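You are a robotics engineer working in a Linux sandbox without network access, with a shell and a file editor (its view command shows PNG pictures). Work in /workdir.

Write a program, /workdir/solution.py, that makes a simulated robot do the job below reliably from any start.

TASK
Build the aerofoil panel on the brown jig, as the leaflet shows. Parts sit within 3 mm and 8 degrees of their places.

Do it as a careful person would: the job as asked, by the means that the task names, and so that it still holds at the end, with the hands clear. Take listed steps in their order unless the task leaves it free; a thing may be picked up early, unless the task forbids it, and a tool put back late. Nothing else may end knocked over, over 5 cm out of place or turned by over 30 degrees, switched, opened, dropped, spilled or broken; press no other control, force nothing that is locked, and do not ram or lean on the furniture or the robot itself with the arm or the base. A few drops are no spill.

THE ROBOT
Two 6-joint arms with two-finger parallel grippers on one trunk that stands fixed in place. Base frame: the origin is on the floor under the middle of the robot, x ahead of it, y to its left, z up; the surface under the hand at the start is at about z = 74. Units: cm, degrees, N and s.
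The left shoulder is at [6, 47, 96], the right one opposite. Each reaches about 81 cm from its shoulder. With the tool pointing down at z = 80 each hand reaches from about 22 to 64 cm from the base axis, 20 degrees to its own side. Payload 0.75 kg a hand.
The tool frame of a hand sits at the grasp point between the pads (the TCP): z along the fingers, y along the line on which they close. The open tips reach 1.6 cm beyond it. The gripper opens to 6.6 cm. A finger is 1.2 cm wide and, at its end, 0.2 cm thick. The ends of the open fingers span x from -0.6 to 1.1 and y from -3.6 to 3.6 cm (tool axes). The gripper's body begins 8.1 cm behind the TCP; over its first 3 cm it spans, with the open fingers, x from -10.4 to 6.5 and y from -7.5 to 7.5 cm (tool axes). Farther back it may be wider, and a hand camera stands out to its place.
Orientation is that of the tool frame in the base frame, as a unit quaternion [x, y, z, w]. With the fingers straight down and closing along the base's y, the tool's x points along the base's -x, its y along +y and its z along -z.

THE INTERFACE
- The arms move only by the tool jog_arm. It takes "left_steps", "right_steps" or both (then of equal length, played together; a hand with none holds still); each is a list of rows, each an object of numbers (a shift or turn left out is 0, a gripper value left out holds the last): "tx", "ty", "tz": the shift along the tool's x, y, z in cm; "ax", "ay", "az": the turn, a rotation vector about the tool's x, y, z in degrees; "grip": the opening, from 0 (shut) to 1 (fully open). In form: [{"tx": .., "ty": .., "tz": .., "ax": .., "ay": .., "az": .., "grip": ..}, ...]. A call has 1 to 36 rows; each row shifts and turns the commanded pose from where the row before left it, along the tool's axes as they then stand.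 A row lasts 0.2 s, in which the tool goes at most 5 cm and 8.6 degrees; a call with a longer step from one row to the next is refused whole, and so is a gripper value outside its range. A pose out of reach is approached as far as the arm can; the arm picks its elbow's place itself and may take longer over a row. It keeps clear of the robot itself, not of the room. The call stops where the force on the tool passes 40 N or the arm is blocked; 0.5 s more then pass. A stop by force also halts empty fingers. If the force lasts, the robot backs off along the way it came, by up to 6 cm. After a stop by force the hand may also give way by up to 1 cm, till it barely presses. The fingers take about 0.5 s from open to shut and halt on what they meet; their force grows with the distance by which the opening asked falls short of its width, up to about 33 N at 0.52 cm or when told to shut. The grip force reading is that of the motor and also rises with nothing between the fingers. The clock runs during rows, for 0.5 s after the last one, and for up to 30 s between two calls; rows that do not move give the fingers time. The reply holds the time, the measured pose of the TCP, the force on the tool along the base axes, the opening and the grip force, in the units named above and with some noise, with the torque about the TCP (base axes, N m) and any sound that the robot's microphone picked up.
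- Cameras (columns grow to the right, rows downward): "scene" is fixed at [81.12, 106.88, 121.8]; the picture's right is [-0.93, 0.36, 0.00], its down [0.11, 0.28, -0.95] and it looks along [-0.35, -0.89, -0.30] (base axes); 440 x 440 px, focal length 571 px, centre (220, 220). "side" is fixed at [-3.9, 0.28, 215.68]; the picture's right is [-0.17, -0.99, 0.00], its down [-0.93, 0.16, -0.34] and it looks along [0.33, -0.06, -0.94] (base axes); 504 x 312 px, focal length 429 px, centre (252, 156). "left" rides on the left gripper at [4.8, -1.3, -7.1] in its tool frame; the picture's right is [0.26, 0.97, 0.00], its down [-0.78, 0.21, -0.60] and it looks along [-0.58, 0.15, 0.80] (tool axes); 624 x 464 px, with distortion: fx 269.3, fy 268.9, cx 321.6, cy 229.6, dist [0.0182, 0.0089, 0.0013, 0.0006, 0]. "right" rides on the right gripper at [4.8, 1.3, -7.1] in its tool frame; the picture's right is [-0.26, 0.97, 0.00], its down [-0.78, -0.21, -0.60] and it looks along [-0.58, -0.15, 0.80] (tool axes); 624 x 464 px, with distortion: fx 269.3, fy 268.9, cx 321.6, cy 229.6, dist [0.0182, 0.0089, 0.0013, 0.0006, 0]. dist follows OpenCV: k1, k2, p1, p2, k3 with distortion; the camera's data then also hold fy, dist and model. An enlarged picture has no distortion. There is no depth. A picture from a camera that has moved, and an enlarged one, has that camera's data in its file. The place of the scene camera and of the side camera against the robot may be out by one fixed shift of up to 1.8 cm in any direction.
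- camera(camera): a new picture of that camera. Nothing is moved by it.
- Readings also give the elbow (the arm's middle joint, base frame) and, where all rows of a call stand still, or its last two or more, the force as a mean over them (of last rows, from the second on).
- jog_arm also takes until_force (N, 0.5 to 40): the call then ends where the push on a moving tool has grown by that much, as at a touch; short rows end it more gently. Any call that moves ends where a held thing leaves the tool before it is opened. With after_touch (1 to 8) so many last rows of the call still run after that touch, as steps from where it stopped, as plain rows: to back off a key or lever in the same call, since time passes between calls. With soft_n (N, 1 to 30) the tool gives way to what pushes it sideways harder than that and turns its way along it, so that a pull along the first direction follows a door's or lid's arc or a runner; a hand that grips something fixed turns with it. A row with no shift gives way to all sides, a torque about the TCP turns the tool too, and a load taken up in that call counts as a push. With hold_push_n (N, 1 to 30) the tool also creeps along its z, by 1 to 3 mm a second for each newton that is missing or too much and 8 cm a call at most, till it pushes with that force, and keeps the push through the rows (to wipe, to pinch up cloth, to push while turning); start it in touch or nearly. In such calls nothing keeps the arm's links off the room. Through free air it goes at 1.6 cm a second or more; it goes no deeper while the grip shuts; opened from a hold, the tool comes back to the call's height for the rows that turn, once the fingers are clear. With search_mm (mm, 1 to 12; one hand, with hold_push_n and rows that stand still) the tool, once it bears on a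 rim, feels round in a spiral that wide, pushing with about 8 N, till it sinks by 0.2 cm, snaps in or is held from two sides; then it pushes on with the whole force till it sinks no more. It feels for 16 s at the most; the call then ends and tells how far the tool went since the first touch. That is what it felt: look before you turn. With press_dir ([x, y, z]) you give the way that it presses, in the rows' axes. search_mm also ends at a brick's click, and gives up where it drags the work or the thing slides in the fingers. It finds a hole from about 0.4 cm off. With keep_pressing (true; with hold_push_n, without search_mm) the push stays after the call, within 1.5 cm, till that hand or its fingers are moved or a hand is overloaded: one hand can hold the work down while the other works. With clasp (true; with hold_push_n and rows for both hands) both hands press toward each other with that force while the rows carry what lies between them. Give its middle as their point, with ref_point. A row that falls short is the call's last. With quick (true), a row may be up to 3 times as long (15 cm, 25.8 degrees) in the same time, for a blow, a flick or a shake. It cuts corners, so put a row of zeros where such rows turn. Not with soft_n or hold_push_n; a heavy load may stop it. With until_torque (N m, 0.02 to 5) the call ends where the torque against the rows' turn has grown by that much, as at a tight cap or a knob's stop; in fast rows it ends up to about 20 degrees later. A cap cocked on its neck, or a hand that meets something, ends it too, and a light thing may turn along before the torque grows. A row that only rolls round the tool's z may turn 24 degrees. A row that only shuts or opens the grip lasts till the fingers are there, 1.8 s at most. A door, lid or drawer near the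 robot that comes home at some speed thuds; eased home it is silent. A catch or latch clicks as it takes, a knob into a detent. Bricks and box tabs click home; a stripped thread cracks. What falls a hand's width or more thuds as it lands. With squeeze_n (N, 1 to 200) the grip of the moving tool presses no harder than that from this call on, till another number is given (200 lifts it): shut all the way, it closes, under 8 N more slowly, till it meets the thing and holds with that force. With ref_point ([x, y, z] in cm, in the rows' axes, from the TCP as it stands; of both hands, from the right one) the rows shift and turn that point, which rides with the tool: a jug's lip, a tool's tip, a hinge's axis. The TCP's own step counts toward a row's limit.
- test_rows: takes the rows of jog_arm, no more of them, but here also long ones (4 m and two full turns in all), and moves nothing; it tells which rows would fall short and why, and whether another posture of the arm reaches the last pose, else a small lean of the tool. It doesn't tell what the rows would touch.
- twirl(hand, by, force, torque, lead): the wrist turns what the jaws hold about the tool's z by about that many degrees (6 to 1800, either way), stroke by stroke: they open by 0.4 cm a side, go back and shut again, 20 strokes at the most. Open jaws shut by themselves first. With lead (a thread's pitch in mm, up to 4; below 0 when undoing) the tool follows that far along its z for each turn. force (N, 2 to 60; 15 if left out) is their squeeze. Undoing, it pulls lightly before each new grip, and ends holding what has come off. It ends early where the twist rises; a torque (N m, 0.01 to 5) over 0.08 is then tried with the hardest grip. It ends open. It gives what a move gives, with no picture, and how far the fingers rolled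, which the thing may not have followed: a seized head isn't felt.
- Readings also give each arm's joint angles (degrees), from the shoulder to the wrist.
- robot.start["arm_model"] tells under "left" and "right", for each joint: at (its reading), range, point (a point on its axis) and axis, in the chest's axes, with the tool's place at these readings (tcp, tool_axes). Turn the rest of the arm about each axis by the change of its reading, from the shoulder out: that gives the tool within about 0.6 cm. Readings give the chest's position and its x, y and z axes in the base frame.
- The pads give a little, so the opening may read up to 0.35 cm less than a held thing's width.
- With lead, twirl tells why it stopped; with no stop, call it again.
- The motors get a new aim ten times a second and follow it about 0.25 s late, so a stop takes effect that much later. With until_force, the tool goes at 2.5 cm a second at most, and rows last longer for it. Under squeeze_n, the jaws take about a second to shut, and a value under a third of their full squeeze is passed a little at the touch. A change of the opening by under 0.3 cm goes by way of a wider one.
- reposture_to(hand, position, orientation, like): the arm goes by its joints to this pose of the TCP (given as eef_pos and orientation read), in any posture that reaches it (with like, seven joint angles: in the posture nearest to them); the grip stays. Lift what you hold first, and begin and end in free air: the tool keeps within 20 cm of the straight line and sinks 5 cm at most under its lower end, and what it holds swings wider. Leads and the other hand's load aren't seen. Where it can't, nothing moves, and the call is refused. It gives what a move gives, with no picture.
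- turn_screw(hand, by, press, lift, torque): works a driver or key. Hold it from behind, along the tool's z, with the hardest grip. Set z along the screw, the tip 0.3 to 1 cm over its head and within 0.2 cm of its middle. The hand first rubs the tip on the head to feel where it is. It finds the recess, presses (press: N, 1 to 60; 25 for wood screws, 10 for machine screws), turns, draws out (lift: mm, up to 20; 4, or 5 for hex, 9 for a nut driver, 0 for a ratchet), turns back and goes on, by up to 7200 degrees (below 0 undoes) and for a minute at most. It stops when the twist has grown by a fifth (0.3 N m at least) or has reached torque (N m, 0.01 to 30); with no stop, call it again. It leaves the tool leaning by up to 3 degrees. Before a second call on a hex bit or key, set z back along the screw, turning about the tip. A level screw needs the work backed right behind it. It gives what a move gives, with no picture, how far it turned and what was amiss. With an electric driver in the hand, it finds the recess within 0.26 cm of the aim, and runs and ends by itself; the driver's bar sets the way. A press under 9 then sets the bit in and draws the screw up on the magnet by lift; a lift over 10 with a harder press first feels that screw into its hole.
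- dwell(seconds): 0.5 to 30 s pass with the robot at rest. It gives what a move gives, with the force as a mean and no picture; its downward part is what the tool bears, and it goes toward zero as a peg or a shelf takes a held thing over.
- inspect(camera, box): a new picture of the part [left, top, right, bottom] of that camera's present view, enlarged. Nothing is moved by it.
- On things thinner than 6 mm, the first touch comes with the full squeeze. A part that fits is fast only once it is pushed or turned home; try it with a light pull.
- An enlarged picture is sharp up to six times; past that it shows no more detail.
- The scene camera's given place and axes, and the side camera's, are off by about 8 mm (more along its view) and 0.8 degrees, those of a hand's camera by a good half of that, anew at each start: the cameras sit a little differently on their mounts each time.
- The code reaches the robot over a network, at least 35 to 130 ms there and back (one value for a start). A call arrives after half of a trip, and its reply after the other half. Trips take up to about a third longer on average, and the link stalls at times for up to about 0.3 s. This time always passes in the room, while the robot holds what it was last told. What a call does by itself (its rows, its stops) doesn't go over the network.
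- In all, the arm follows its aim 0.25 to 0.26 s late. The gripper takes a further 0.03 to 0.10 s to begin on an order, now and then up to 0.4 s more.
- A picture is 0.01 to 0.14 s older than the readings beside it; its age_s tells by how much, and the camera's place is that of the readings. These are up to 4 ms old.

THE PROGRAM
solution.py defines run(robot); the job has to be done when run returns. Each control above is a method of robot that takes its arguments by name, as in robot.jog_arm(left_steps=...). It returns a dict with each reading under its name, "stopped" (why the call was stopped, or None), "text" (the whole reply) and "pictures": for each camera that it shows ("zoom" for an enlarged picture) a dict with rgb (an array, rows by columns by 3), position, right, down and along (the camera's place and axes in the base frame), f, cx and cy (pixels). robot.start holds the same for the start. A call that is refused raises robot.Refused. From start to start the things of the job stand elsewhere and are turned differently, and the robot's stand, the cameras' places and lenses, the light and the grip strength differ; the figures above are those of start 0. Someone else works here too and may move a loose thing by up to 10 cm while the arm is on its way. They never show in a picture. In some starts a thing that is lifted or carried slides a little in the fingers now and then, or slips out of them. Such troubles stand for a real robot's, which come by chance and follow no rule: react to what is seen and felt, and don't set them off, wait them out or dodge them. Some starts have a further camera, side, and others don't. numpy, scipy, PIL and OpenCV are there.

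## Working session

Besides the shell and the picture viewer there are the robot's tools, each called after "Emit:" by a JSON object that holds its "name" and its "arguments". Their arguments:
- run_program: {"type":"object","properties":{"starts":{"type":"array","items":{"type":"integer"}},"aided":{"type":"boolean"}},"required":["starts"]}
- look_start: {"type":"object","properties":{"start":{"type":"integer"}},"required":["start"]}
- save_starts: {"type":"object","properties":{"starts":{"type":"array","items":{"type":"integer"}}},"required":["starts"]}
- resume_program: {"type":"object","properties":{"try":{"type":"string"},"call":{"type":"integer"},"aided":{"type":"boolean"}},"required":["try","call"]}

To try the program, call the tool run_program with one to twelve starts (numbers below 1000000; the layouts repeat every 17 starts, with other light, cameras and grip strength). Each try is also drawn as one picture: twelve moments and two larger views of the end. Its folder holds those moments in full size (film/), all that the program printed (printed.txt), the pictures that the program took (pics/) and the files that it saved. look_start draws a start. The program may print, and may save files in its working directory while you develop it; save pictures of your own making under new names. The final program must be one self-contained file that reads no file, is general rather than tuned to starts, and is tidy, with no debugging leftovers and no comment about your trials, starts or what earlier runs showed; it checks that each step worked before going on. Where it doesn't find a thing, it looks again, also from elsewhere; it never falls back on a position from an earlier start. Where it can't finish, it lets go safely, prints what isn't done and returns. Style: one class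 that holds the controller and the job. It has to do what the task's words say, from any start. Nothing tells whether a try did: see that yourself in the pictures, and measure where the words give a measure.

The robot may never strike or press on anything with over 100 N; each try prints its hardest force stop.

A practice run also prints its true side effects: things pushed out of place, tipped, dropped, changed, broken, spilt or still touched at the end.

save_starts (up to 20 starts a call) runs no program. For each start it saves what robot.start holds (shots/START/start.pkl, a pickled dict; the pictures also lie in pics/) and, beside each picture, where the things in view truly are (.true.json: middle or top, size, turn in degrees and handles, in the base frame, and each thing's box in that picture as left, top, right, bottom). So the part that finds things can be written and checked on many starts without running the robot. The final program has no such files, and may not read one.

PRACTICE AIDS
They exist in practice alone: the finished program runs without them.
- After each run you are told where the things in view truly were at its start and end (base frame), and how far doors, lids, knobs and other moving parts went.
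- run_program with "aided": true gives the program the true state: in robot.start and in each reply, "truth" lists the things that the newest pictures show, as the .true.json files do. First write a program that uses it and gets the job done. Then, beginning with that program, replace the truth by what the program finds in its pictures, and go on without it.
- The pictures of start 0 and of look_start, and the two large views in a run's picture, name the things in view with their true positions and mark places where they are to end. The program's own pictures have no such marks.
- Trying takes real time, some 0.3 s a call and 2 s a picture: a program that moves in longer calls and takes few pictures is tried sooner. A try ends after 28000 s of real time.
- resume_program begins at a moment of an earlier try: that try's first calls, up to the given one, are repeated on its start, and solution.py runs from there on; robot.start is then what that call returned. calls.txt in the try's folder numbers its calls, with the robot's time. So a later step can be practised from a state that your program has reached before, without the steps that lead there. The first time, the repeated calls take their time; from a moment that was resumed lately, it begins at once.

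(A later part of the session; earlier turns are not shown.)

```bash
cd /workdir; cat src/g_plan.py src/i_job.py src/z_run.py
```

```text
    # ------------------------------------------------------------ planning

    def reach_costs(self, poses):
        """For rows of a hand's poses, what it costs the arms to get there: the right arm's columns, then the left's."""
        room = np.concatenate([arm.room(arm.joints(poses)) for arm in self.arms], 1)
        return np.where(room > 3, np.maximum(14 - room, 0) / 5, np.inf)

    def access_costs(self, thing, places, tools, openings, lift):
        """The same for each place of a part among other things and each grasp, where the open hand has to come and go from above."""
        poses = places[:, None] @ tools
        costs = np.max([self.reach_costs(way) for way in (poses, shift(z=4) @ poses, backed(poses, 3.5))], 0)
        poses = np.tile(poses, (1, 2, 1, 1))
        costs[poses[..., 2, 2] > -0.5] = np.inf
        costs += np.maximum((poses @ self.right.mount)[..., 2, 2] + 0.75, 0) * 5
        skip = [thing] + [arm.body for arm in self.arms]
        for opening in np.unique(openings):
            chosen = np.isfinite(costs) & (np.r_[openings, openings] == opening)
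            if chosen.any():
                room = np.minimum(*(self.clearance(gripper(opening), way, skip, 0.7)
                                    for way in (shift(z=lift) @ poses[chosen], backed(poses[chosen], 2.5))))
                costs[chosen] += np.where(room > 0.03, 5 * np.maximum(0.7 - room, 0), np.inf)
        return costs

    def table_places(self, thing):
        """Places on free parts of the table where a part may be put down."""
        x, y = grid(np.arange(-20, 21, 3), np.arange(-48, 30, 3))
        spots = self.jig.place @ shift(x, y, 1 - BOARD)
        ball = Shape().box(span(0, 1), span(0, 1), (0, 1))
        need = np.ptp(thing.shape.cloud, axis=0).max() / 2 + 2.5
        spots = spots[self.clearance(ball, spots, [thing, self.room] + [arm.body for arm in self.arms], need) >= need]
        distances = np.array([abs(np.linalg.norm(spots[:, :2, 3] - arm.shoulder[:2], axis=1) - 38) for arm in self.arms])
        best = sorted({each.argmin() for each in (*distances, distances.max(0))}) if len(spots) and not thing.kind.long else []
        return (spots[best, None, None] @ shift(z=-1) @ spin("z", np.arange(0, 360, 20))[:, None] @ thing.kind.rests[:1]).reshape(-1, 4, 4)

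    def meeting_places(self):
        """Places in the air, between the arms, where a part may change hands."""
        x, y, z = self.random.uniform((32, -12, TABLE + 16), (46, 6, TABLE + 30), (700, 3)).T
        return shift(x, y, z) @ pose(R=Rotation.random(len(x), random_state=self.random).as_matrix())

    def covered(self, thing):
        """Whether a seated part keeps this one from being lifted."""
        return self.clearance(thing.shape, shift(z=1.1) @ thing.place[None], [other for other in self.things if not other.seat])[0] < -0.2

    def reluctance(self, tools, last_is_held):
        """What the arms' grasps cost on top, so that other ways are taken after a failure or when one was tried again and again."""
        repeats = np.zeros((2, len(tools)))
        for arm, tool in self.tried:
            distance, angle = apart(tool, tools)
            repeats[self.arms.index(arm)] += (distance < 1) & (angle < 20)
        repeats[:, -1] *= not last_is_held
        return 5 * np.maximum(repeats.ravel() - 2, 0) + np.random.default_rng(self.failures).random(repeats.size) * min(2.5 * self.failures, 12)

    def plan(self, thing, seat):
        """The cheapest way to bring a part to its seat, over changes of hands and of grasp.

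        Gives the cost and the first move: a method and its arguments."""
        kind, holder = thing.kind, self.holder(thing)
        if not holder and self.covered(thing):
            return np.inf, None, None
        grasps = kind.grasps + ([(inv(holder.hold), holder.span, 0.0)] if holder else [])
        tools, widths, own = (np.array(column) for column in zip(*grasps))
        n, own = len(grasps), np.r_[own, own]
        own = own + self.reluctance(tools, bool(holder))
        sources = thing.place @ kind.turns
        goals = (shift(z=kind.drops)[:, None] @ self.jig.place @ seat.place @ kind.turns).reshape(-1, 4, 4)
        seating = self.access_costs(thing, goals, tools, opened(widths, 0.5), 0) + 6 * np.repeat(kind.drops - kind.drops[0], len(kind.turns))[:, None]
        graph = np.full((2 * n + 2, 2 * n + 2), np.inf)
        if holder:
            now = self.arms.index(holder) * n + n - 1
            distance, angle = apart(tools[-1], tools)
            alike = now - n + 1 + np.nonzero((distance < 0.5) & (angle < 8))[0]
            seating[:, now] = seating[:, alike].min(1) + 8 * holder.misses
            graph[-2, now] = 1
        else:
            taking = np.maximum(*(self.access_costs(thing, sources, tools, opened(widths, by), 0.3) for by in (1.4, 0.1)))
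            graph[-2, :-2] = taking.min(0) + own / 2 + 1
        graph[:-2, -1] = seating.min(0) + own + 1
        relays, moves = None, {}
        if (graph[-2] + graph[:, -1]).min() > self.RELAY + 6:
            relays = [(places, self.reach_costs(places[:, None] @ tools)) for places in (self.meeting_places(), self.table_places(thing))]
            relays[1][1][np.tile((relays[1][0][:, None] @ tools)[..., 2, 2] > -0.5, 2)] = np.inf
            air, table = (np.isfinite(costs).T.astype(np.float32) @ np.isfinite(costs) > 0 for _, costs in relays)
            air &= np.arange(2 * n)[:, None] // n != np.arange(2 * n) // n
            if holder:
                air[:, [n - 1, 2 * n - 1]] = table[:, [n - 1, 2 * n - 1]] = False
        for _ in range(1500):
            if relays:
                graph[:-2, :-2] = np.where(air, self.RELAY, np.where(table, 1.3 * self.RELAY, np.inf)) + own / 2
            total, route = shortest_path(graph, 2 * n, 2 * n + 1)
            route = route[1:-1]
            if not route:
                break
            untried = [pair for pair in zip(route[:-1], route[1:]) if pair not in moves]
            if not untried:
                arm, grasp = self.arms[route[0] // n], grasps[route[0] % n]
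                if not holder:
                    return total, self.pick, (arm, thing, sources[taking[:, route[0]].argmin()], grasp)
                if len(route) == 1:
                    return total, self.insert, (arm, seat, goals[seating[:, route[0]].argmin()])
                return total, *moves[route[0], route[1]]
            a, b = untried[0]
            giver, taker = self.arms[a // n], self.arms[b // n]
            if air[a, b]:
                air[a] &= np.tile(self.side_by_side(kind, grasps[a % n]) + [False] * bool(holder), 2)
                place = self.meeting(thing, *relays[0], (a, b), (grasps[a % n], grasps[b % n])) if air[a, b] else None
                air[a, b] = place is not None
                if air[a, b]:
                    moves[a, b] = self.hand_over, (giver, taker, place, grasps[b % n])
            else:
                places, costs = relays[1]
                for node in (a, b):
                    if node not in moves:
                        moves[node] = costs[:, node] = self.access_costs(
                            thing, places, tools[[node % n]], opened(widths[[node % n]]), 0.3)[:, node // n]
                        table[node] = table[:, node] = table[node] & np.isfinite(costs + costs[:, [node]]).any(0)
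                if table[a, b]:
                    moves[a, b] = self.put_down, (giver, places[(costs[:, a] + costs[:, b]).argmin()])
        return np.inf, None, None

    def side_by_side(self, kind, grasp):
        """Which of a kind's grasps leave room for this one at the same time, also as the hands come and go."""
        key = kind.name, grasp[0].tobytes()
        if key not in self.known_pairs:
            tools, widths, _ = (np.array(column) for column in zip(*kind.grasps))
            room = np.zeros(len(tools))
            for width in np.unique(widths):
                others = inv(grasp[0]) @ tools[widths == width]
                room[widths == width] = np.min([gripper(opened(grasp[1], 0.8)).clearance(
                    gripper(opened(width)), shift(z=leaving) @ others @ shift(z=-coming), 0.4) for coming, leaving in ((0, 0), (6, 0), (0, 6))], 0)
            self.known_pairs[key] = list(room > 0.3)
        return self.known_pairs[key]

    def meeting(self, thing, places, costs, nodes, grasps):
        """The best of some places for two hands to hold a part at once, if any will do."""
        arms = [self.arms[2 * node // costs.shape[1]] for node in nodes]
        total = costs[:, nodes].sum(1)
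        places, total = places[np.isfinite(total)], total[np.isfinite(total)]
        postures = [[arm.joints(places @ grasp[0] @ shift(z=-back)) for back in (0, 6)] for arm, grasp in zip(arms, grasps)]
        for arm, (at, before) in zip(arms, postures):
            total += abs(at - arm.q).max(1) / 150 + np.where((arm.room(before) > 3) & (abs(before[:, 0]) < 76), 0, np.inf)
        total[~(elbow_room(arms[0], postures[0][0], arms[1], postures[1][0]) > 2)] = np.inf
        skip = [thing] + [arm.body for arm in arms]
        for k in np.argsort(total)[:min(6, np.isfinite(total).sum())]:
            shapes = [(thing.shape, places[[k]])] + [(gripper(3.0), places[[k]] @ grasp[0] @ shift(z=np.array([0, -6]))) for grasp in grasps]
            if all(self.clearance(shape, at, skip, 3).min() >= 3 for shape, at in shapes):
                return places[k]
        return None

    # ------------------------------------------------------------ the job

    def view_of(self, arm, x, y, distance, *attitude):
        """A picture of a spot of the table, given from the jig."""
        view = self.picture_of(arm, carry(self.jig.place, (x, y, -BOARD)), distance, *attitude)
        self.read_colours(view)
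        return view

    def survey(self):
        """Finds the leaflet, the rack with the ribs, and the loose parts."""
        left, right = self.left, self.right
        leaflet_views = [self.view_of(left, 13, 12, 32)]
        for distance in (0, 4, -4, 8):
            if self.find_rack([self.view_of(left, -2, 33, 32 + distance), self.view_of(left, -2, 33, 26 + distance, -90, 25, -90)]):
                break
        else:
            raise Failed("the rack was not found")
        bar_views = [self.view_of(left, -21, 8, 32)]
        leaflet_views.append(self.view_of(right, 13, -12, 32))
        self.find_leaflet(leaflet_views)
        for view in leaflet_views:
            self.read_colours(view)
            self.scan(view)
        for x in (19, 7, -6, -19):
            self.scan(self.view_of(right, x, -40, 32))
        bar_views.append(self.view_of(right, -21, -8, 32))
        self.scan(bar_views[-1])
        for name, kind in self.kinds.items():
            if kind.long:
                self.find_bars(bar_views, kind, self.wanted(name))
        for name, kind in self.kinds.items():
            self.search(kind, self.wanted(name))

    def wanted(self, name):
        return sum(seat.name == name and not self.filled(seat) for seat in self.steps)

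    def loose(self, kind):
        return [thing for thing in self.things if thing.kind is kind and thing.seat is None]

    def next_hint(self, kind):
        """The newest spot, in the jig's frame, that hinted at a kind of part and has no known part on it."""
        for k, (hinted, spot) in reversed(list(enumerate(self.hints))):
            if hinted is kind:
                del self.hints[k]
                if all(np.linalg.norm(carry(thing.place, thing.shape.cloud.mean(0)) - spot) > 2.5 for thing in self.things if thing.kind and not thing.seat):
                    return carry(inv(self.jig.place), spot)[:2]
        return None

    def search(self, kind, count=1):
        """Looks for parts of a kind till so many are known: closely where there were hints, then all over the table."""
        spots = np.array([(x, y) for x in (-20, -7, 6, 19) for y in (-44, -28, -10, 10, 28) if x < 15 or abs(y) > 20], float)
        spots, here = list(spots + self.random.normal(size=spots.shape) * 2), np.array([-20, 0] if kind.long else [0, -20])
        views, examined = [], []
        while spots and len(self.loose(kind)) < count:
            hint = self.next_hint(kind) if len(views) % 3 < 2 else None
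            here = spots.pop(np.linalg.norm(spots - here, axis=1).argmin()) if hint is None else hint
            try:
                views.append(self.view_of(self.nearer(here), *here, 33 if kind.long else 26 if hint is None else 21))
                if kind.long:
                    self.find_bars(views[-3:], kind, count - len(self.loose(kind)))
                elif not kind.slender:
                    self.scan(views[-1], [kind])
                spot = self.stray_spot(views[-1], kind) if len(self.loose(kind)) < count and self.failures else None
                if spot is not None and all(np.linalg.norm(spot - other) > 4 for other in examined):
                    examined.append(spot)
                    self.examine(spot, kind)
            except Failed:
                continue

    def nearer(self, spot):
        """The arm for a spot that is given from the jig."""
        return self.left if spot[1] > 8 else self.right

    def examine(self, spot, kind):
        """Looks at a spot from above and from two sides for a part that has fallen there."""
        here = carry(inv(self.jig.place), spot)[:2]
        views = [self.view_of(self.nearer(here), *here, 20 + kind.sizes[2] / 2, toward, lean, toward)
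                 for lean, toward in ((0, 0), (30, -70), (30, 70))]
        self.find_fallen(views, kind)

    def recover(self):
        """Takes the hands up from whatever they are at, and puts aside a part whose hold can't be made out."""
        for arm in self.arms:
            try:
                if self.free_room(arm, arm.tool()[None])[0] < 1.4:
                    self.glide(arm, shift(z=5) @ arm.tool())
                if arm.held:
                    try:
                        self.measure_hold(arm)
                    except Failed:
                        if arm.held:
                            self.set_aside(arm)
            except TROUBLE as failure:
                print(failure)

    def advance(self, seat):
        """Makes the next move toward a filled seat; a part that lies on the jig is dealt with before the others."""
        kind = self.kinds[seat.name]
        if not any(arm.held for arm in self.arms):
            self.search(kind, self.wanted(seat.name) if self.failures else 1)
        loose = self.loose(kind)
        parts = [part for part in loose if self.holder(part)] or [part for part in loose if self.over_jig(part)] or loose
        if not parts:
            raise Failed(f"no {seat.name} was found")
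        for part in parts:
            if not self.holder(part) and not part.stuck and max(self.misfit(part, self.jig.place @ seat.place)) < 1.2:
                return self.settle(part, seat, self.look_at_seat(part))
        _, move, arguments = min((self.plan(part, seat) for part in parts), key=lambda plan: plan[0])
        if move:
            return move(*arguments)
        if self.failures % 2:
            for part in parts:
                self.set_aside(self.holder(part)) if self.holder(part) else self.forget(part)
        raise Failed(f"there is no way to bring a {seat.name} to its place")

    def over_jig(self, thing):
        return self.board.gap(carry(inv(self.jig.place) @ thing.place, thing.shape.cloud) * [1, 1, 0], 1).min() <= 0

    def filled(self, seat):
        return any(thing.seat is seat for thing in self.things)

    def fill(self, seat):
        """Brings a part to a seat, move by move, with a new plan after each."""
        self.failures, self.tried = 0, []
        for _ in range(50):
            if self.filled(seat):
                self.reference = Shape().add(self.jig.shape, np.eye(4))
                for thing in self.things:
                    if thing.seat and "rib" in thing.seat.name:
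                        self.reference.add(thing.shape, thing.seat.place)
                return
            try:
                self.advance(seat)
            except TROUBLE as failure:
                print(failure)
                self.recover()
                self.failures += 1
            if self.failures > 12:
                break
        raise Failed(f"gave up on the {seat.name}")

    def check_panel(self):
        """Looks the finished panel over from both ends; a part in doubt loses its seat. The ribs hide and hold the lower spar."""
        views = []
        for arm in self.arms:
            for y, lean in ((11, 0), (2, 15)):
                views.append(self.view_of(arm, -1, y * arm.side, 25, 0, lean, 0))
                self.calibrate(views[-1])
        for thing in [thing for thing in self.things if thing.seat in self.steps[1:]]:
            nearest = sorted(views, key=lambda view: np.linalg.norm(view.camera[:3, 3] - thing.place[:3, 3]))
            place = thing.place
            if max(self.measure_seat(views[::2] if thing.kind.long else nearest[:2], thing, place)) > 0.22:
                thing.seat, thing.stuck = None, False
            thing.place = place

    def leave(self):
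        """Lets go of everything and takes the hands clear, with three tries for each."""
        for arm in self.arms * 3:
            try:
                if arm.held:
                    self.set_aside(arm)
                self.park(arm)
            except TROUBLE as failure:
                print(failure)
                self.recover()

    def build(self):
        try:
            self.get_bearings()
            self.survey()
            for seat in self.steps:
                self.fill(seat)
            self.check_panel()
            for seat in self.steps:
                self.fill(seat)
        except TROUBLE as failure:
            print(failure)
        self.leave()
        missing = [f"{seat.name} (part {k + 1})" for k, seat in enumerate(self.steps) if not self.filled(seat)]
        print("Not done: " + ", ".join(missing) if missing else "The panel is built.")


def run(robot):
    PanelBuilder(robot).build()
```

```bash
cd /workdir; cat src/h_move.py
```

```text
    # ------------------------------------------------------------ fine moves

    def glide(self, arm, *goals, **options):
        """Takes a hand along straight lines through poses."""
        tools = []
        for a, b in zip((arm.tool(), *goals), goals):
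            distance, angle = apart(a, b)
            tools.extend(a @ exp6(log6(inv(a) @ b) * np.linspace(0, 1, int(max(distance / 0.9, angle / 4)) + 2)[1:, None]))
        postures = arm.joints(np.array(tools))
        if arm.room(postures).min() < -8:
            raise Failed(f"a way is out of the {arm.name} arm's reach")
        self.follow(arm, postures, arm.sag, **options)

    def nudge(self, arm, goal):
        """One correction of the aim toward a pose; a joint that has to turn back is first taken across its play."""
        miss = arm.joints(goal) - arm.q
        if not abs(miss).max() < 20 or abs(arm.load()).max() > 6:
            raise Failed(f"the {arm.name} arm does not get to a pose")
        crossing = np.where(abs(miss) > 0.04, np.sign(miss) * Arm.PLAY - arm.slack, 0)
        self.drive(arm, self.spaced(arm, [arm.aim, arm.aim + 0.9 * miss + 0.8 * crossing]))

    def correct(self, arm, goal, tolerance, tries=4, points=((0, 0, 1.6),), sink=0.0):
        """Corrects a hand till some points of it are near enough; it may stay too low by sink."""
        for k in range(tries):
            miss = carry(arm.tool(), points) - carry(goal, points)
            low = np.clip(-miss[:, 2].mean(), 0, sink)
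            if np.linalg.norm((miss + [0, 0, low]) * [1, 1, 0.3 if sink else 1], axis=1).max() < tolerance * (1 + 0.1 * k):
                break
            self.nudge(arm, shift(z=-low) @ goal)

    def steady(self, arm, *target, **options):
        """The same in free air, where the arm's load can be read off."""
        self.correct(arm, *target, **options)
        arm.sag = arm.load()

    def lower(self, arm, goal, push=0.6, way=np.array([0, 0, -1.0])):
        """Takes a hand down, or another way, to a pose, or till the aim lies that far ahead because it bears on something."""
        for _ in range(18):
            rest = (goal - arm.tool())[:3, 3] @ way
            if rest < 0.05 or arm.strain() @ way > push:
                break
            self.nudge(arm, pose(-way * max(rest - 0.45, -0.1)) @ goal)

    # ------------------------------------------------------------ handling the parts

    def measure_hold(self, arm, views=None, fresh=False):
        """Finds how a part lies in the fingers: flat between the pads, but it may have slid or turned there, and one
        that was just picked up may be the other way round. Tells whether it lies much as before, so that the plan still holds."""
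        self.check_grip(arm)
        thing, views, pads = arm.held, views or [self.look(arm)], shift(0.24, 0, 1.2)
        thing.place = arm.tool() @ arm.anchor
        leeways = [0.25, 0.04, 0.25, 0.7, 4, 0.7], [0.7, 0.04, 0.7, 0.7, 13, 0.7]
        if not self.track(views, thing, arm.tool() @ pads, leeways, thing.place @ thing.kind.twins if fresh else ()):
            raise Failed("a held part does not show")
        arm.hold = inv(arm.tool()) @ thing.place
        if apart(arm.hold, arm.anchor)[1] > 90:
            arm.anchor = arm.hold
            return False
        slide = log6(inv(pads) @ arm.hold @ inv(arm.anchor) @ pads) * [1, 0, 1, 0, 1, 0]
        if np.linalg.norm(slide[:3]) < 0.45 and abs(slide[4]) < 7:
            return True
        arm.anchor = pads @ exp6(slide) @ inv(pads) @ arm.anchor
        return False

    def check_grip(self, arm):
        """A part that has left the fingers is to be looked for along the way since it was last felt there."""
        thing = arm.held
        if not arm.grips(arm.span):
            arm.held = None
            self.hints.extend((thing.kind, spot) for spot in np.linspace(thing.felt_at, thing.place[:3, 3], 3)[:-1])
            self.forget(thing)
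            raise Failed(f"a {thing.kind.name} is no longer in the fingers")
        thing.felt_at = thing.place[:3, 3]

    def close_on(self, arm, thing, grasp, away):
        """Brings the open fingers round a part, along a way that a function of the distance gives, and shuts them."""
        tool, width, _ = grasp
        goal = thing.place @ tool
        self.glide(arm, away(goal, 3.5), away(goal, 2.6), width=opened(width))
        self.steady(arm, away(goal, 2.4), 0.25, sink=0.4)
        self.glide(arm, away(goal, 0.35))
        self.steady(arm, goal, 0.12)
        off = log6(inv(arm.tool()) @ goal)
        if np.linalg.norm(off[:3]) > 0.6:
            raise Failed("the fingers did not get round a part")
        self.drive(arm, [], 2, 0, squeeze_n=thing.kind.squeeze)
        if not arm.grips(width):
            self.grip(arm, opened(width))
            self.glide(arm, away(goal, 6))
            raise Failed("the fingers did not close on a part")
        arm.held, arm.span, arm.misses, thing.stuck = thing, width, 0, False
        arm.hold = arm.anchor = exp6(off * [1, 0, 1, 0, 1, 0]) @ inv(tool)
        self.check_grip(arm)

    def open_to_look(self, arm, poses, width):
        """A picture from the first of some poses that will do, with the fingers as far out of the way as there is room for."""
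        for tool in poses[arm.room(arm.joints(poses)) > 0]:
            for opening, need in ((6.6, 0.5), (opened(width), 0.1)):
                if self.free_room(arm, tool[None], opening)[0] > need:
                    self.travel(arm, tool, width=opening)
                    return self.look(arm)
        raise Failed(f"the {arm.name} hand has no room in front of a part")

    def pick(self, arm, thing, place, grasp):
        """Looks at a part once more from close by and, if it lies as planned for, takes and lifts it."""
        thing.place = place
        self.tried.append((arm, grasp[0]))
        self.park(self.other(arm))
        self.find_again(self.open_to_look(arm, backed(place @ grasp[0], np.array([6.5, 5.5, 4.5, 3.5, 2.6])), grasp[1]), thing)
        distance, angle = apart(place, thing.place)
        if distance < 1.0 and angle < 10:
            self.close_on(arm, thing, grasp, backed)
            self.glide(arm, shift(z=5) @ arm.tool())
            self.measure_hold(arm, fresh=True)

    def hand_over(self, giver, taker, place, grasp):
        thing = giver.held
        self.tried.append((taker, grasp[0]))
        self.park(taker)
        self.travel(giver, place @ inv(giver.hold))
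        if not self.measure_hold(giver):
            return
        view = self.open_to_look(taker, thing.place @ grasp[0] @ shift(z=-np.array([6, 5, 4])), grasp[1])
        held_at = thing.place
        if not self.track([view], thing, held_at @ grasp[0], [[0.3, 0.3, 0.3, 1, 1, 1]]):
            raise Failed("the second hand does not see the part")
        along = (inv(held_at) @ thing.place)[1, 3]
        if thing.kind.long and abs(along) > 1.2:
            giver.hold = giver.anchor = giver.hold @ shift(y=along)
            return self.move_hands()
        taker.trim, thing.place = held_at @ inv(thing.place), held_at
        self.close_on(taker, thing, grasp, lambda tool, distance: tool @ shift(z=-distance))
        giver.held = None
        self.grip(giver, opened(giver.span, 0.8))
        self.glide(giver, giver.tool() @ shift(z=-7))
        self.park(giver)
        self.measure_hold(taker)

    def let_go(self, arm, by):
        """Eases off, so that the fingers don't sink as they open, and opens them till they are free."""
        self.follow(arm, [arm.q], arm.sag)
        self.grip(arm, opened(arm.span, by))
        if arm.width > opened(arm.span, by) + 0.2:
            self.grip(arm, opened(arm.width, 0.5))
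        arm.held = None
        self.glide(arm, backed(arm.tool(), 6))

    def put_down(self, arm, place):
        self.park(self.other(arm))
        self.travel(arm, shift(z=4) @ place @ inv(arm.hold))
        if self.measure_hold(arm):
            self.glide(arm, shift(z=0.7) @ place @ inv(arm.hold))
            self.lower(arm, shift(z=-0.5) @ place @ inv(arm.hold), 0.35)
            self.let_go(arm, 1.4)

    def set_aside(self, arm):
        """Lets go of whatever a hand holds just above a free part of the table."""
        x, y, yaw = grid(np.arange(-21, 16, 3), np.arange(-48, 46, 3), np.arange(0, 360, 45))
        depth = max(carry(arm.hold, arm.held.shape.cloud)[:, 2].max(), 1.7)
        tools = self.jig.place @ shift(x, y, depth + 0.4 - BOARD) @ pointing(yaw)
        tools = tools[arm.room(arm.joints(tools)) > 8]
        tools = tools[np.argsort(np.linalg.norm(tools[:, :3, 3] - carry(self.jig.place, (-5, 30 * arm.side, 0)), axis=1))]
        self.park(self.other(arm))
        for some in np.array_split(tools, 30):
            some = some[self.clearance(arm.held.shape, shift(z=1.6) @ some @ arm.hold, [arm.held, arm.body], 1.9) >= 1.9]
            some = some[self.free_room(arm, shift(z=1.2) @ some) > 1.4] if len(some) else some
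            if len(some):
                self.travel(arm, shift(z=5) @ some[0])
                self.glide(arm, shift(z=1.2) @ some[0])
                self.lower(arm, some[0], 0.35)
                self.forget(arm.held)
                return self.let_go(arm, 2.5)
        raise Failed("there is no room to put a part down")

    def look_from(self, *arms):
        """Pictures from hands that are over the jig, each measured against it."""
        views = [self.look(arm) for arm in arms]
        for view in views:
            self.calibrate(view)
        return views

    def watch(self, arm):
        """Measures the jig and the hold in one picture; the other hand looks at the end of a long part."""
        return self.measure_hold(arm, self.look_from(*[self.other(arm)] * arm.held.kind.long, arm))

    def misfit(self, thing, place):
        """How far the ends of a part lie beside, and how far above, where they would at a place."""
        ends = thing.shape.ends()
        misses = min(carry(thing.place @ thing.kind.turns, ends) - carry(place, ends), key=lambda each: abs(each).sum())
        return np.linalg.norm(misses[:, :2], axis=1).max(), misses[:, 2].max()

    def rub(self, arm, size):
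        """Moves a hand's aim to and fro, along the span and across it, while it bears on something."""
        tool, load = arm.tool(), arm.load()
        moves = [shift(y=size), shift(y=-size), shift(0.6 * size, 0.6 * size), shift(-0.6 * size, -0.6 * size),
                 shift(-0.6 * size, 0.4 * size), shift(0.6 * size, -0.4 * size), shift()]
        self.follow(arm, np.repeat(arm.joints(np.array(moves) @ tool), 3, 0), load)

    def insert(self, arm, seat, goal):
        """Lines a held part up over its seat, lowers it in, and lets go once it is seen to be in."""
        thing, helper = arm.held, self.other(arm)
        drop = goal[2, 3] - (self.jig.place @ seat.place)[2, 3]

        def above(height):
            return shift(z=height - drop) @ goal @ inv(arm.hold)

        if not thing.kind.long:
            self.park(helper)
        self.travel(arm, above(seat.depth + 4))
        if thing.kind.long:
            self.travel(helper, self.viewpoint(helper, carry(self.jig.place, (seat.place[0, 3], 17 * helper.side, 1)), 21), width=6.6)
            if not self.watch(arm):
                return
        self.glide(arm, above(seat.depth + 1.3))
        for enough in (0.6, 0.75, 0.9):
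            for height, tolerance in ((0.9, 0.2), (0.65, 0.075)):
                if not self.watch(arm):
                    return
                self.steady(arm, above(seat.depth + height), tolerance, 9, carry(arm.hold, thing.shape.ends()), 0.4)
            for size in (0, 0.3, 0.5):
                if size:
                    self.rub(arm, size)
                self.lower(arm, above(drop - 0.15))
                self.watch(arm)
                beside, over = self.misfit(thing, goal)
                if beside < 0.3 and over < enough * (seat.depth - drop):
                    self.let_go(arm, 0.5)
                    self.grip(arm, 6.6)
                    return self.settle(thing, seat, self.look_from(*[helper] * thing.kind.long, arm))
            self.glide(arm, shift(z=seat.depth + 1.3 - (thing.place[2, 3] - goal[2, 3] + drop)) @ arm.tool())
        arm.misses += 1
        raise Failed(f"the {seat.name} does not go in")

    def point_at(self, spot, but=None):
        """Brings the shut fingers of a hand to just above a spot on the jig. Gives the arm and its pose at the spot."""
        yaw, lean, toward = grid(np.arange(-180, 180, 30), np.arange(0, 41, 10), (-45, 0, 45))
        tools = pose(spot) @ leaning(yaw, lean, toward) @ shift(-0.24, 0, -1.62)
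        costs = self.access_costs(but, np.eye(4)[None], tools, np.zeros(len(tools)), 0)[0] + np.tile(lean / 10, 2)
        if not np.isfinite(costs.min()):
            raise Failed("no hand can get at a part to press on it")
        arm, tool = self.arms[costs.argmin() // len(tools)], tools[costs.argmin() % len(tools)]
        self.park(self.other(arm))
        self.travel(arm, shift(z=3.5) @ tool, width=0)
        self.look_from(arm)
        self.glide(arm, shift(z=0.9) @ tool)
        self.steady(arm, shift(z=0.7) @ tool, 0.12, sink=0.3)
        return arm, tool

    def shove(self, spot, way, distance):
        """Pushes a spot of a part sideways."""
        arm, tool = self.point_at(spot - 1.2 * way)
        self.steady(arm, tool, 0.12)
        self.lower(arm, pose((distance + 1.2) * way) @ tool, 0.7, way)
        clear = pose(-0.8 * way) @ arm.tool()
        self.glide(arm, clear, shift(z=5) @ clear)

    def press(self, thing, place):
        """Shoves a part toward its place if it can be; else presses on it where it lies highest, and draws it that way."""
        there = min(thing.place @ thing.kind.turns, key=lambda each: apart(each, place)[1])
        for spot, way in thing.kind.shoves:
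            way = place[:3, :3] @ way
            distance = (carry(place, spot) - carry(there, spot)) @ way
            if distance > 0.16:
                return self.shove(carry(there, spot), way, distance)
        depths = (carry(there, thing.kind.spots) - carry(place, thing.kind.spots))[:, 2]
        spot = thing.kind.spots[depths.argmax()]
        arm, tool = self.point_at(carry(there, spot), thing)
        self.lower(arm, shift(z=-max(depths.max(), 0) - 0.4) @ tool, 0.7)
        way = (carry(place, spot * [1, 1, 0]) - carry(there, spot * [1, 1, 0]))[:2]
        if np.linalg.norm(way) > 0.15:
            self.correct(arm, shift(*np.clip(way, -0.5, 0.5)) @ arm.tool(), 0.07, 5)
        self.glide(arm, shift(z=5) @ arm.tool())

    def look_at_seat(self, thing):
        """New pictures of a part on the jig, of a long part one of either end."""
        x, y = (inv(self.jig.place) @ thing.place)[:2, 3]
        spots = [(self.right, -14), (self.left, 14)] if thing.kind.long else [(self.nearer((x, y)), y)]
        views = []
        for arm, y in spots:
            views.append(self.view_of(arm, x, y, 22, 0, self.random.uniform(0, 30), self.random.uniform(-60, 60)))
            self.calibrate(views[-1])
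        return views

    def measure_seat(self, views, thing, place):
        """How far a part that should be at a place lies beside it and above it; infinitely far if it does not show."""
        guesses = list(place @ thing.kind.twins) + ([thing.place] if max(self.misfit(thing, place)) > 0.5 else [])
        thing.place = place
        if self.track(views, thing, place, [[0.15, 0.15, 0.2, 1, 1.5, 0.7], thing.kind.play], guesses) > thing.kind.clarity:
            beside, over = self.misfit(thing, place)
            if over > -0.2:
                return beside, over
        return np.inf, np.inf

    def settle(self, thing, seat, views):
        """Makes sure that a part lies in its seat: presses it home if it is a little off, and looks again if in doubt."""
        place, thing.seat, thing.stuck = self.jig.place @ seat.place, None, True
        beside, over = self.measure_seat(views, thing, place)
        for attempt in range(5):
            if attempt:
                if beside < 2:
                    self.press(thing, place)
                beside, over = self.measure_seat(self.look_at_seat(thing), thing, place)
            if max(beside, over) < 0.19 + 0.02 * attempt:
                thing.place, thing.seat = place, seat
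                return
        raise Failed(f"the {seat.name} does not sit in its place")
```

```bash
cd /workdir; cat dev/t.sh; grep -n "stopped\|did not finish" runs/038_start118/printed.txt runs/038_start113/printed.txt; dev/t.sh 038_start118 55 80 | head -50; sed -n 60,72p runs/038_start118/calls.txt | cut -c1-400; echo; dev/t.sh 038_start113 630 660| head -60
```

```text
#!/bin/sh
# t.sh RUN from to [width]: the trace between two calls;  t.sh RUN: failures
cd /workdir/runs
if [ -z "$2" ]; then grep -h "RECOVER\|PRESS\|RELOOK\|slow\|STOP\|SEARCH\|ASIDE" $1/trace.txt | sed "s/RECOVER Failed//" | cut -c1-170
else awk -v a=$2 -v b=$3 '$1>=a && $1<=b' $1/trace.txt | grep -v "grip . 6.6" | cut -c1-${4:-170}; fi
  55  note foam block 2.07 [4.18 -49.35 -1.83][-.0 -.1 55.6] True
  55  note foam block 2.06 [-14.45 -41.92 -1.83][.0 -.0 -17.3] True
  55  note foam block 1.90 [-12.18 -28.93 -1.82][.2 .2 -167.2] True
  55  note foam block 1.85 [-20.69 -32.90 -1.82][.2 .0 15.8] True
  57  note foam block 2.06 [-20.74 -32.96 -1.85][-.0 -.0 15.7] True
  57  note spruce spar 1.95 [-22.42 .46 -1.37][.1 4.0 -.6] True
  57  note spruce spar 1.74 [-14.20 -.02 -.23][.1 -1.9 .0] True
  57  note carbon tube 1.72 [-17.14 .01 -.22][-.0 .0 -.0] True
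  57  === 0 spruce spar 0.0
  57  PICK right tip[.0 4.6 -.3] z[.0 .0 -1.0] cam[-.0 1.0 .0]
  59   track r ok [1.00 .96] [-.00 -.01 -.01][-.3 3.4 .0] @ [-14.20 -.04 -.24][-.1 1.5 .0]
  59   again 1.74 [-.00 -.01 -.01 -.25 3.37 .00]
  60   steady 0 [-.05 -.11 .23] [.4 -.1 -.5]
  63   steady 2 [.01 -.00 -.03] [.0 .1 -.1]
  64   grip r 0 -> 0.68 33.1
  66   track r ok [1.00 .94] [-.01 -.01 -.03][-.7 .2 -.0] @ [-14.25 -.22 4.65][-.3 1.0 -.1]
  66  INSERT right 
  67   STOP ['stopped in row 6 (right hand): the held thing left the tool; the commanded pose is now the measured one']
  67  RECOVER Failed('the right arm did not finish a move: stopped in row 6 (right hand): the held thing left the tool; the commanded pose is now the measured one')
  67  SEARCH spruce spar 2
  70  note spruce spar 1.74 [-11.66 1.06 -1.04][2.4 -4.7 -2.9] True
  70  PICK right tip[-.0 -4.6 -.3] z[.0 .0 -1.0] cam[-.0 -1.0 -.0]
  72   track r ok [1.00 .94] [-.14 -.10 -.25][-2.3 .3 .7] @ [-11.78 .97 -1.31][.1 -4.3 -2.2]
  72   again 1.74 [-.14 -.10 -.25 -2.32 .34 .73]
  74   steady 1 [-.12 -.11 -.17] [-.4 .5 -.1]
  77   steady 2 [.07 .00 -.07] [.1 .0 -.4]
  78   grip r 0 -> 0.68 32.8
  80   track r ok [.95 .89] [.00 .01 .12][-.1 .2 .1] @ [-11.46 .95 3.70][-.2 -4.1 -3.0]
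  80  INSERT right 
60 110.4 s jog_arm
61 111.5 s jog_arm
62 112.4 s jog_arm
63 113.2 s jog_arm
64 114.5 s jog_arm
65 116.2 s jog_arm
66 116.3 s camera
67 118.6 s jog_arm
68 119.5 s reposture_to
69 123.7 s jog_arm
70 123.7 s camera
71 128.3 s jog_arm
72 128.4 s camera

 632   steady 4 [-.06 .05 .04] [-.0 .2 -.0]
 637   lower [-1.06 .08 .25 s-0.0] [-.54 -.05 .10 s0.1] [-.23 .03 .05 s0.1] [-.07 .04 -.00 s0.1] [-.04 .06 .00 s0.1]
 638   RELOOK foam block
 640   misfit [.20 .13]
 640   track r ok [1.00 .99] [.04 .03 .08][.0 -.4 -.0] @ [-5.96 4.63 .08][.0 -.4 -.0]
 640   misfit [.05 .09]
 640  === 13 foam block 9.2
 640  PICK right tip[-.0 -.0 1.4] z[-.0 -.0 1.0] cam[.0 1.0 .0]
 642   track r ok [.59 .42] [-.25 .11 .04][2.6 -.1 2.3] @ [-1.11 -23.63 .82][175.3 -7.1 14.7]
 642   again 1.66 [-.25 .11 .04 2.59 -.08 2.30]
 643   steady 0 [-.12 -.02 -.21] [-.3 .4 .4]
 645   steady 1 [-.06 .00 .03] [.3 -.0 -.1]
 646   grip r 0 -> 4.56 8.8
 647   STOP ['stopped in row 4 (right hand): the held thing left the tool; the commanded pose is now the measured one']
 647  RECOVER Failed('the right arm did not finish a move: stopped in row 4 (right hand): the held thing left the tool; the commanded pose is now the measured one')
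 647  SEARCH foam block 2
 650  note foam block 2.06 [-.77 -23.50 -1.78][.0 .0 -6.2] True
 650  PICK right tip[1.1 .0 1.8] z[.3 .0 -1.0] cam[1.0 .0 .3]
 652   again 2.15 [.00 -.04 -.02 -.12 .07 -.04]
 654   steady 1 [-.08 -.17 -.24] [-.1 .3 -.1]
 657   steady 2 [.04 .03 .05] [.2 -.2 -.0]
 658   grip r 0 -> 4.05 6.6
 660   track r ok [.98 .87] [.22 -.00 -.16][.4 .2 .0] @ [-.97 -23.81 3.10][-.1 .5 -6.8]
 660  INSERT right 
```

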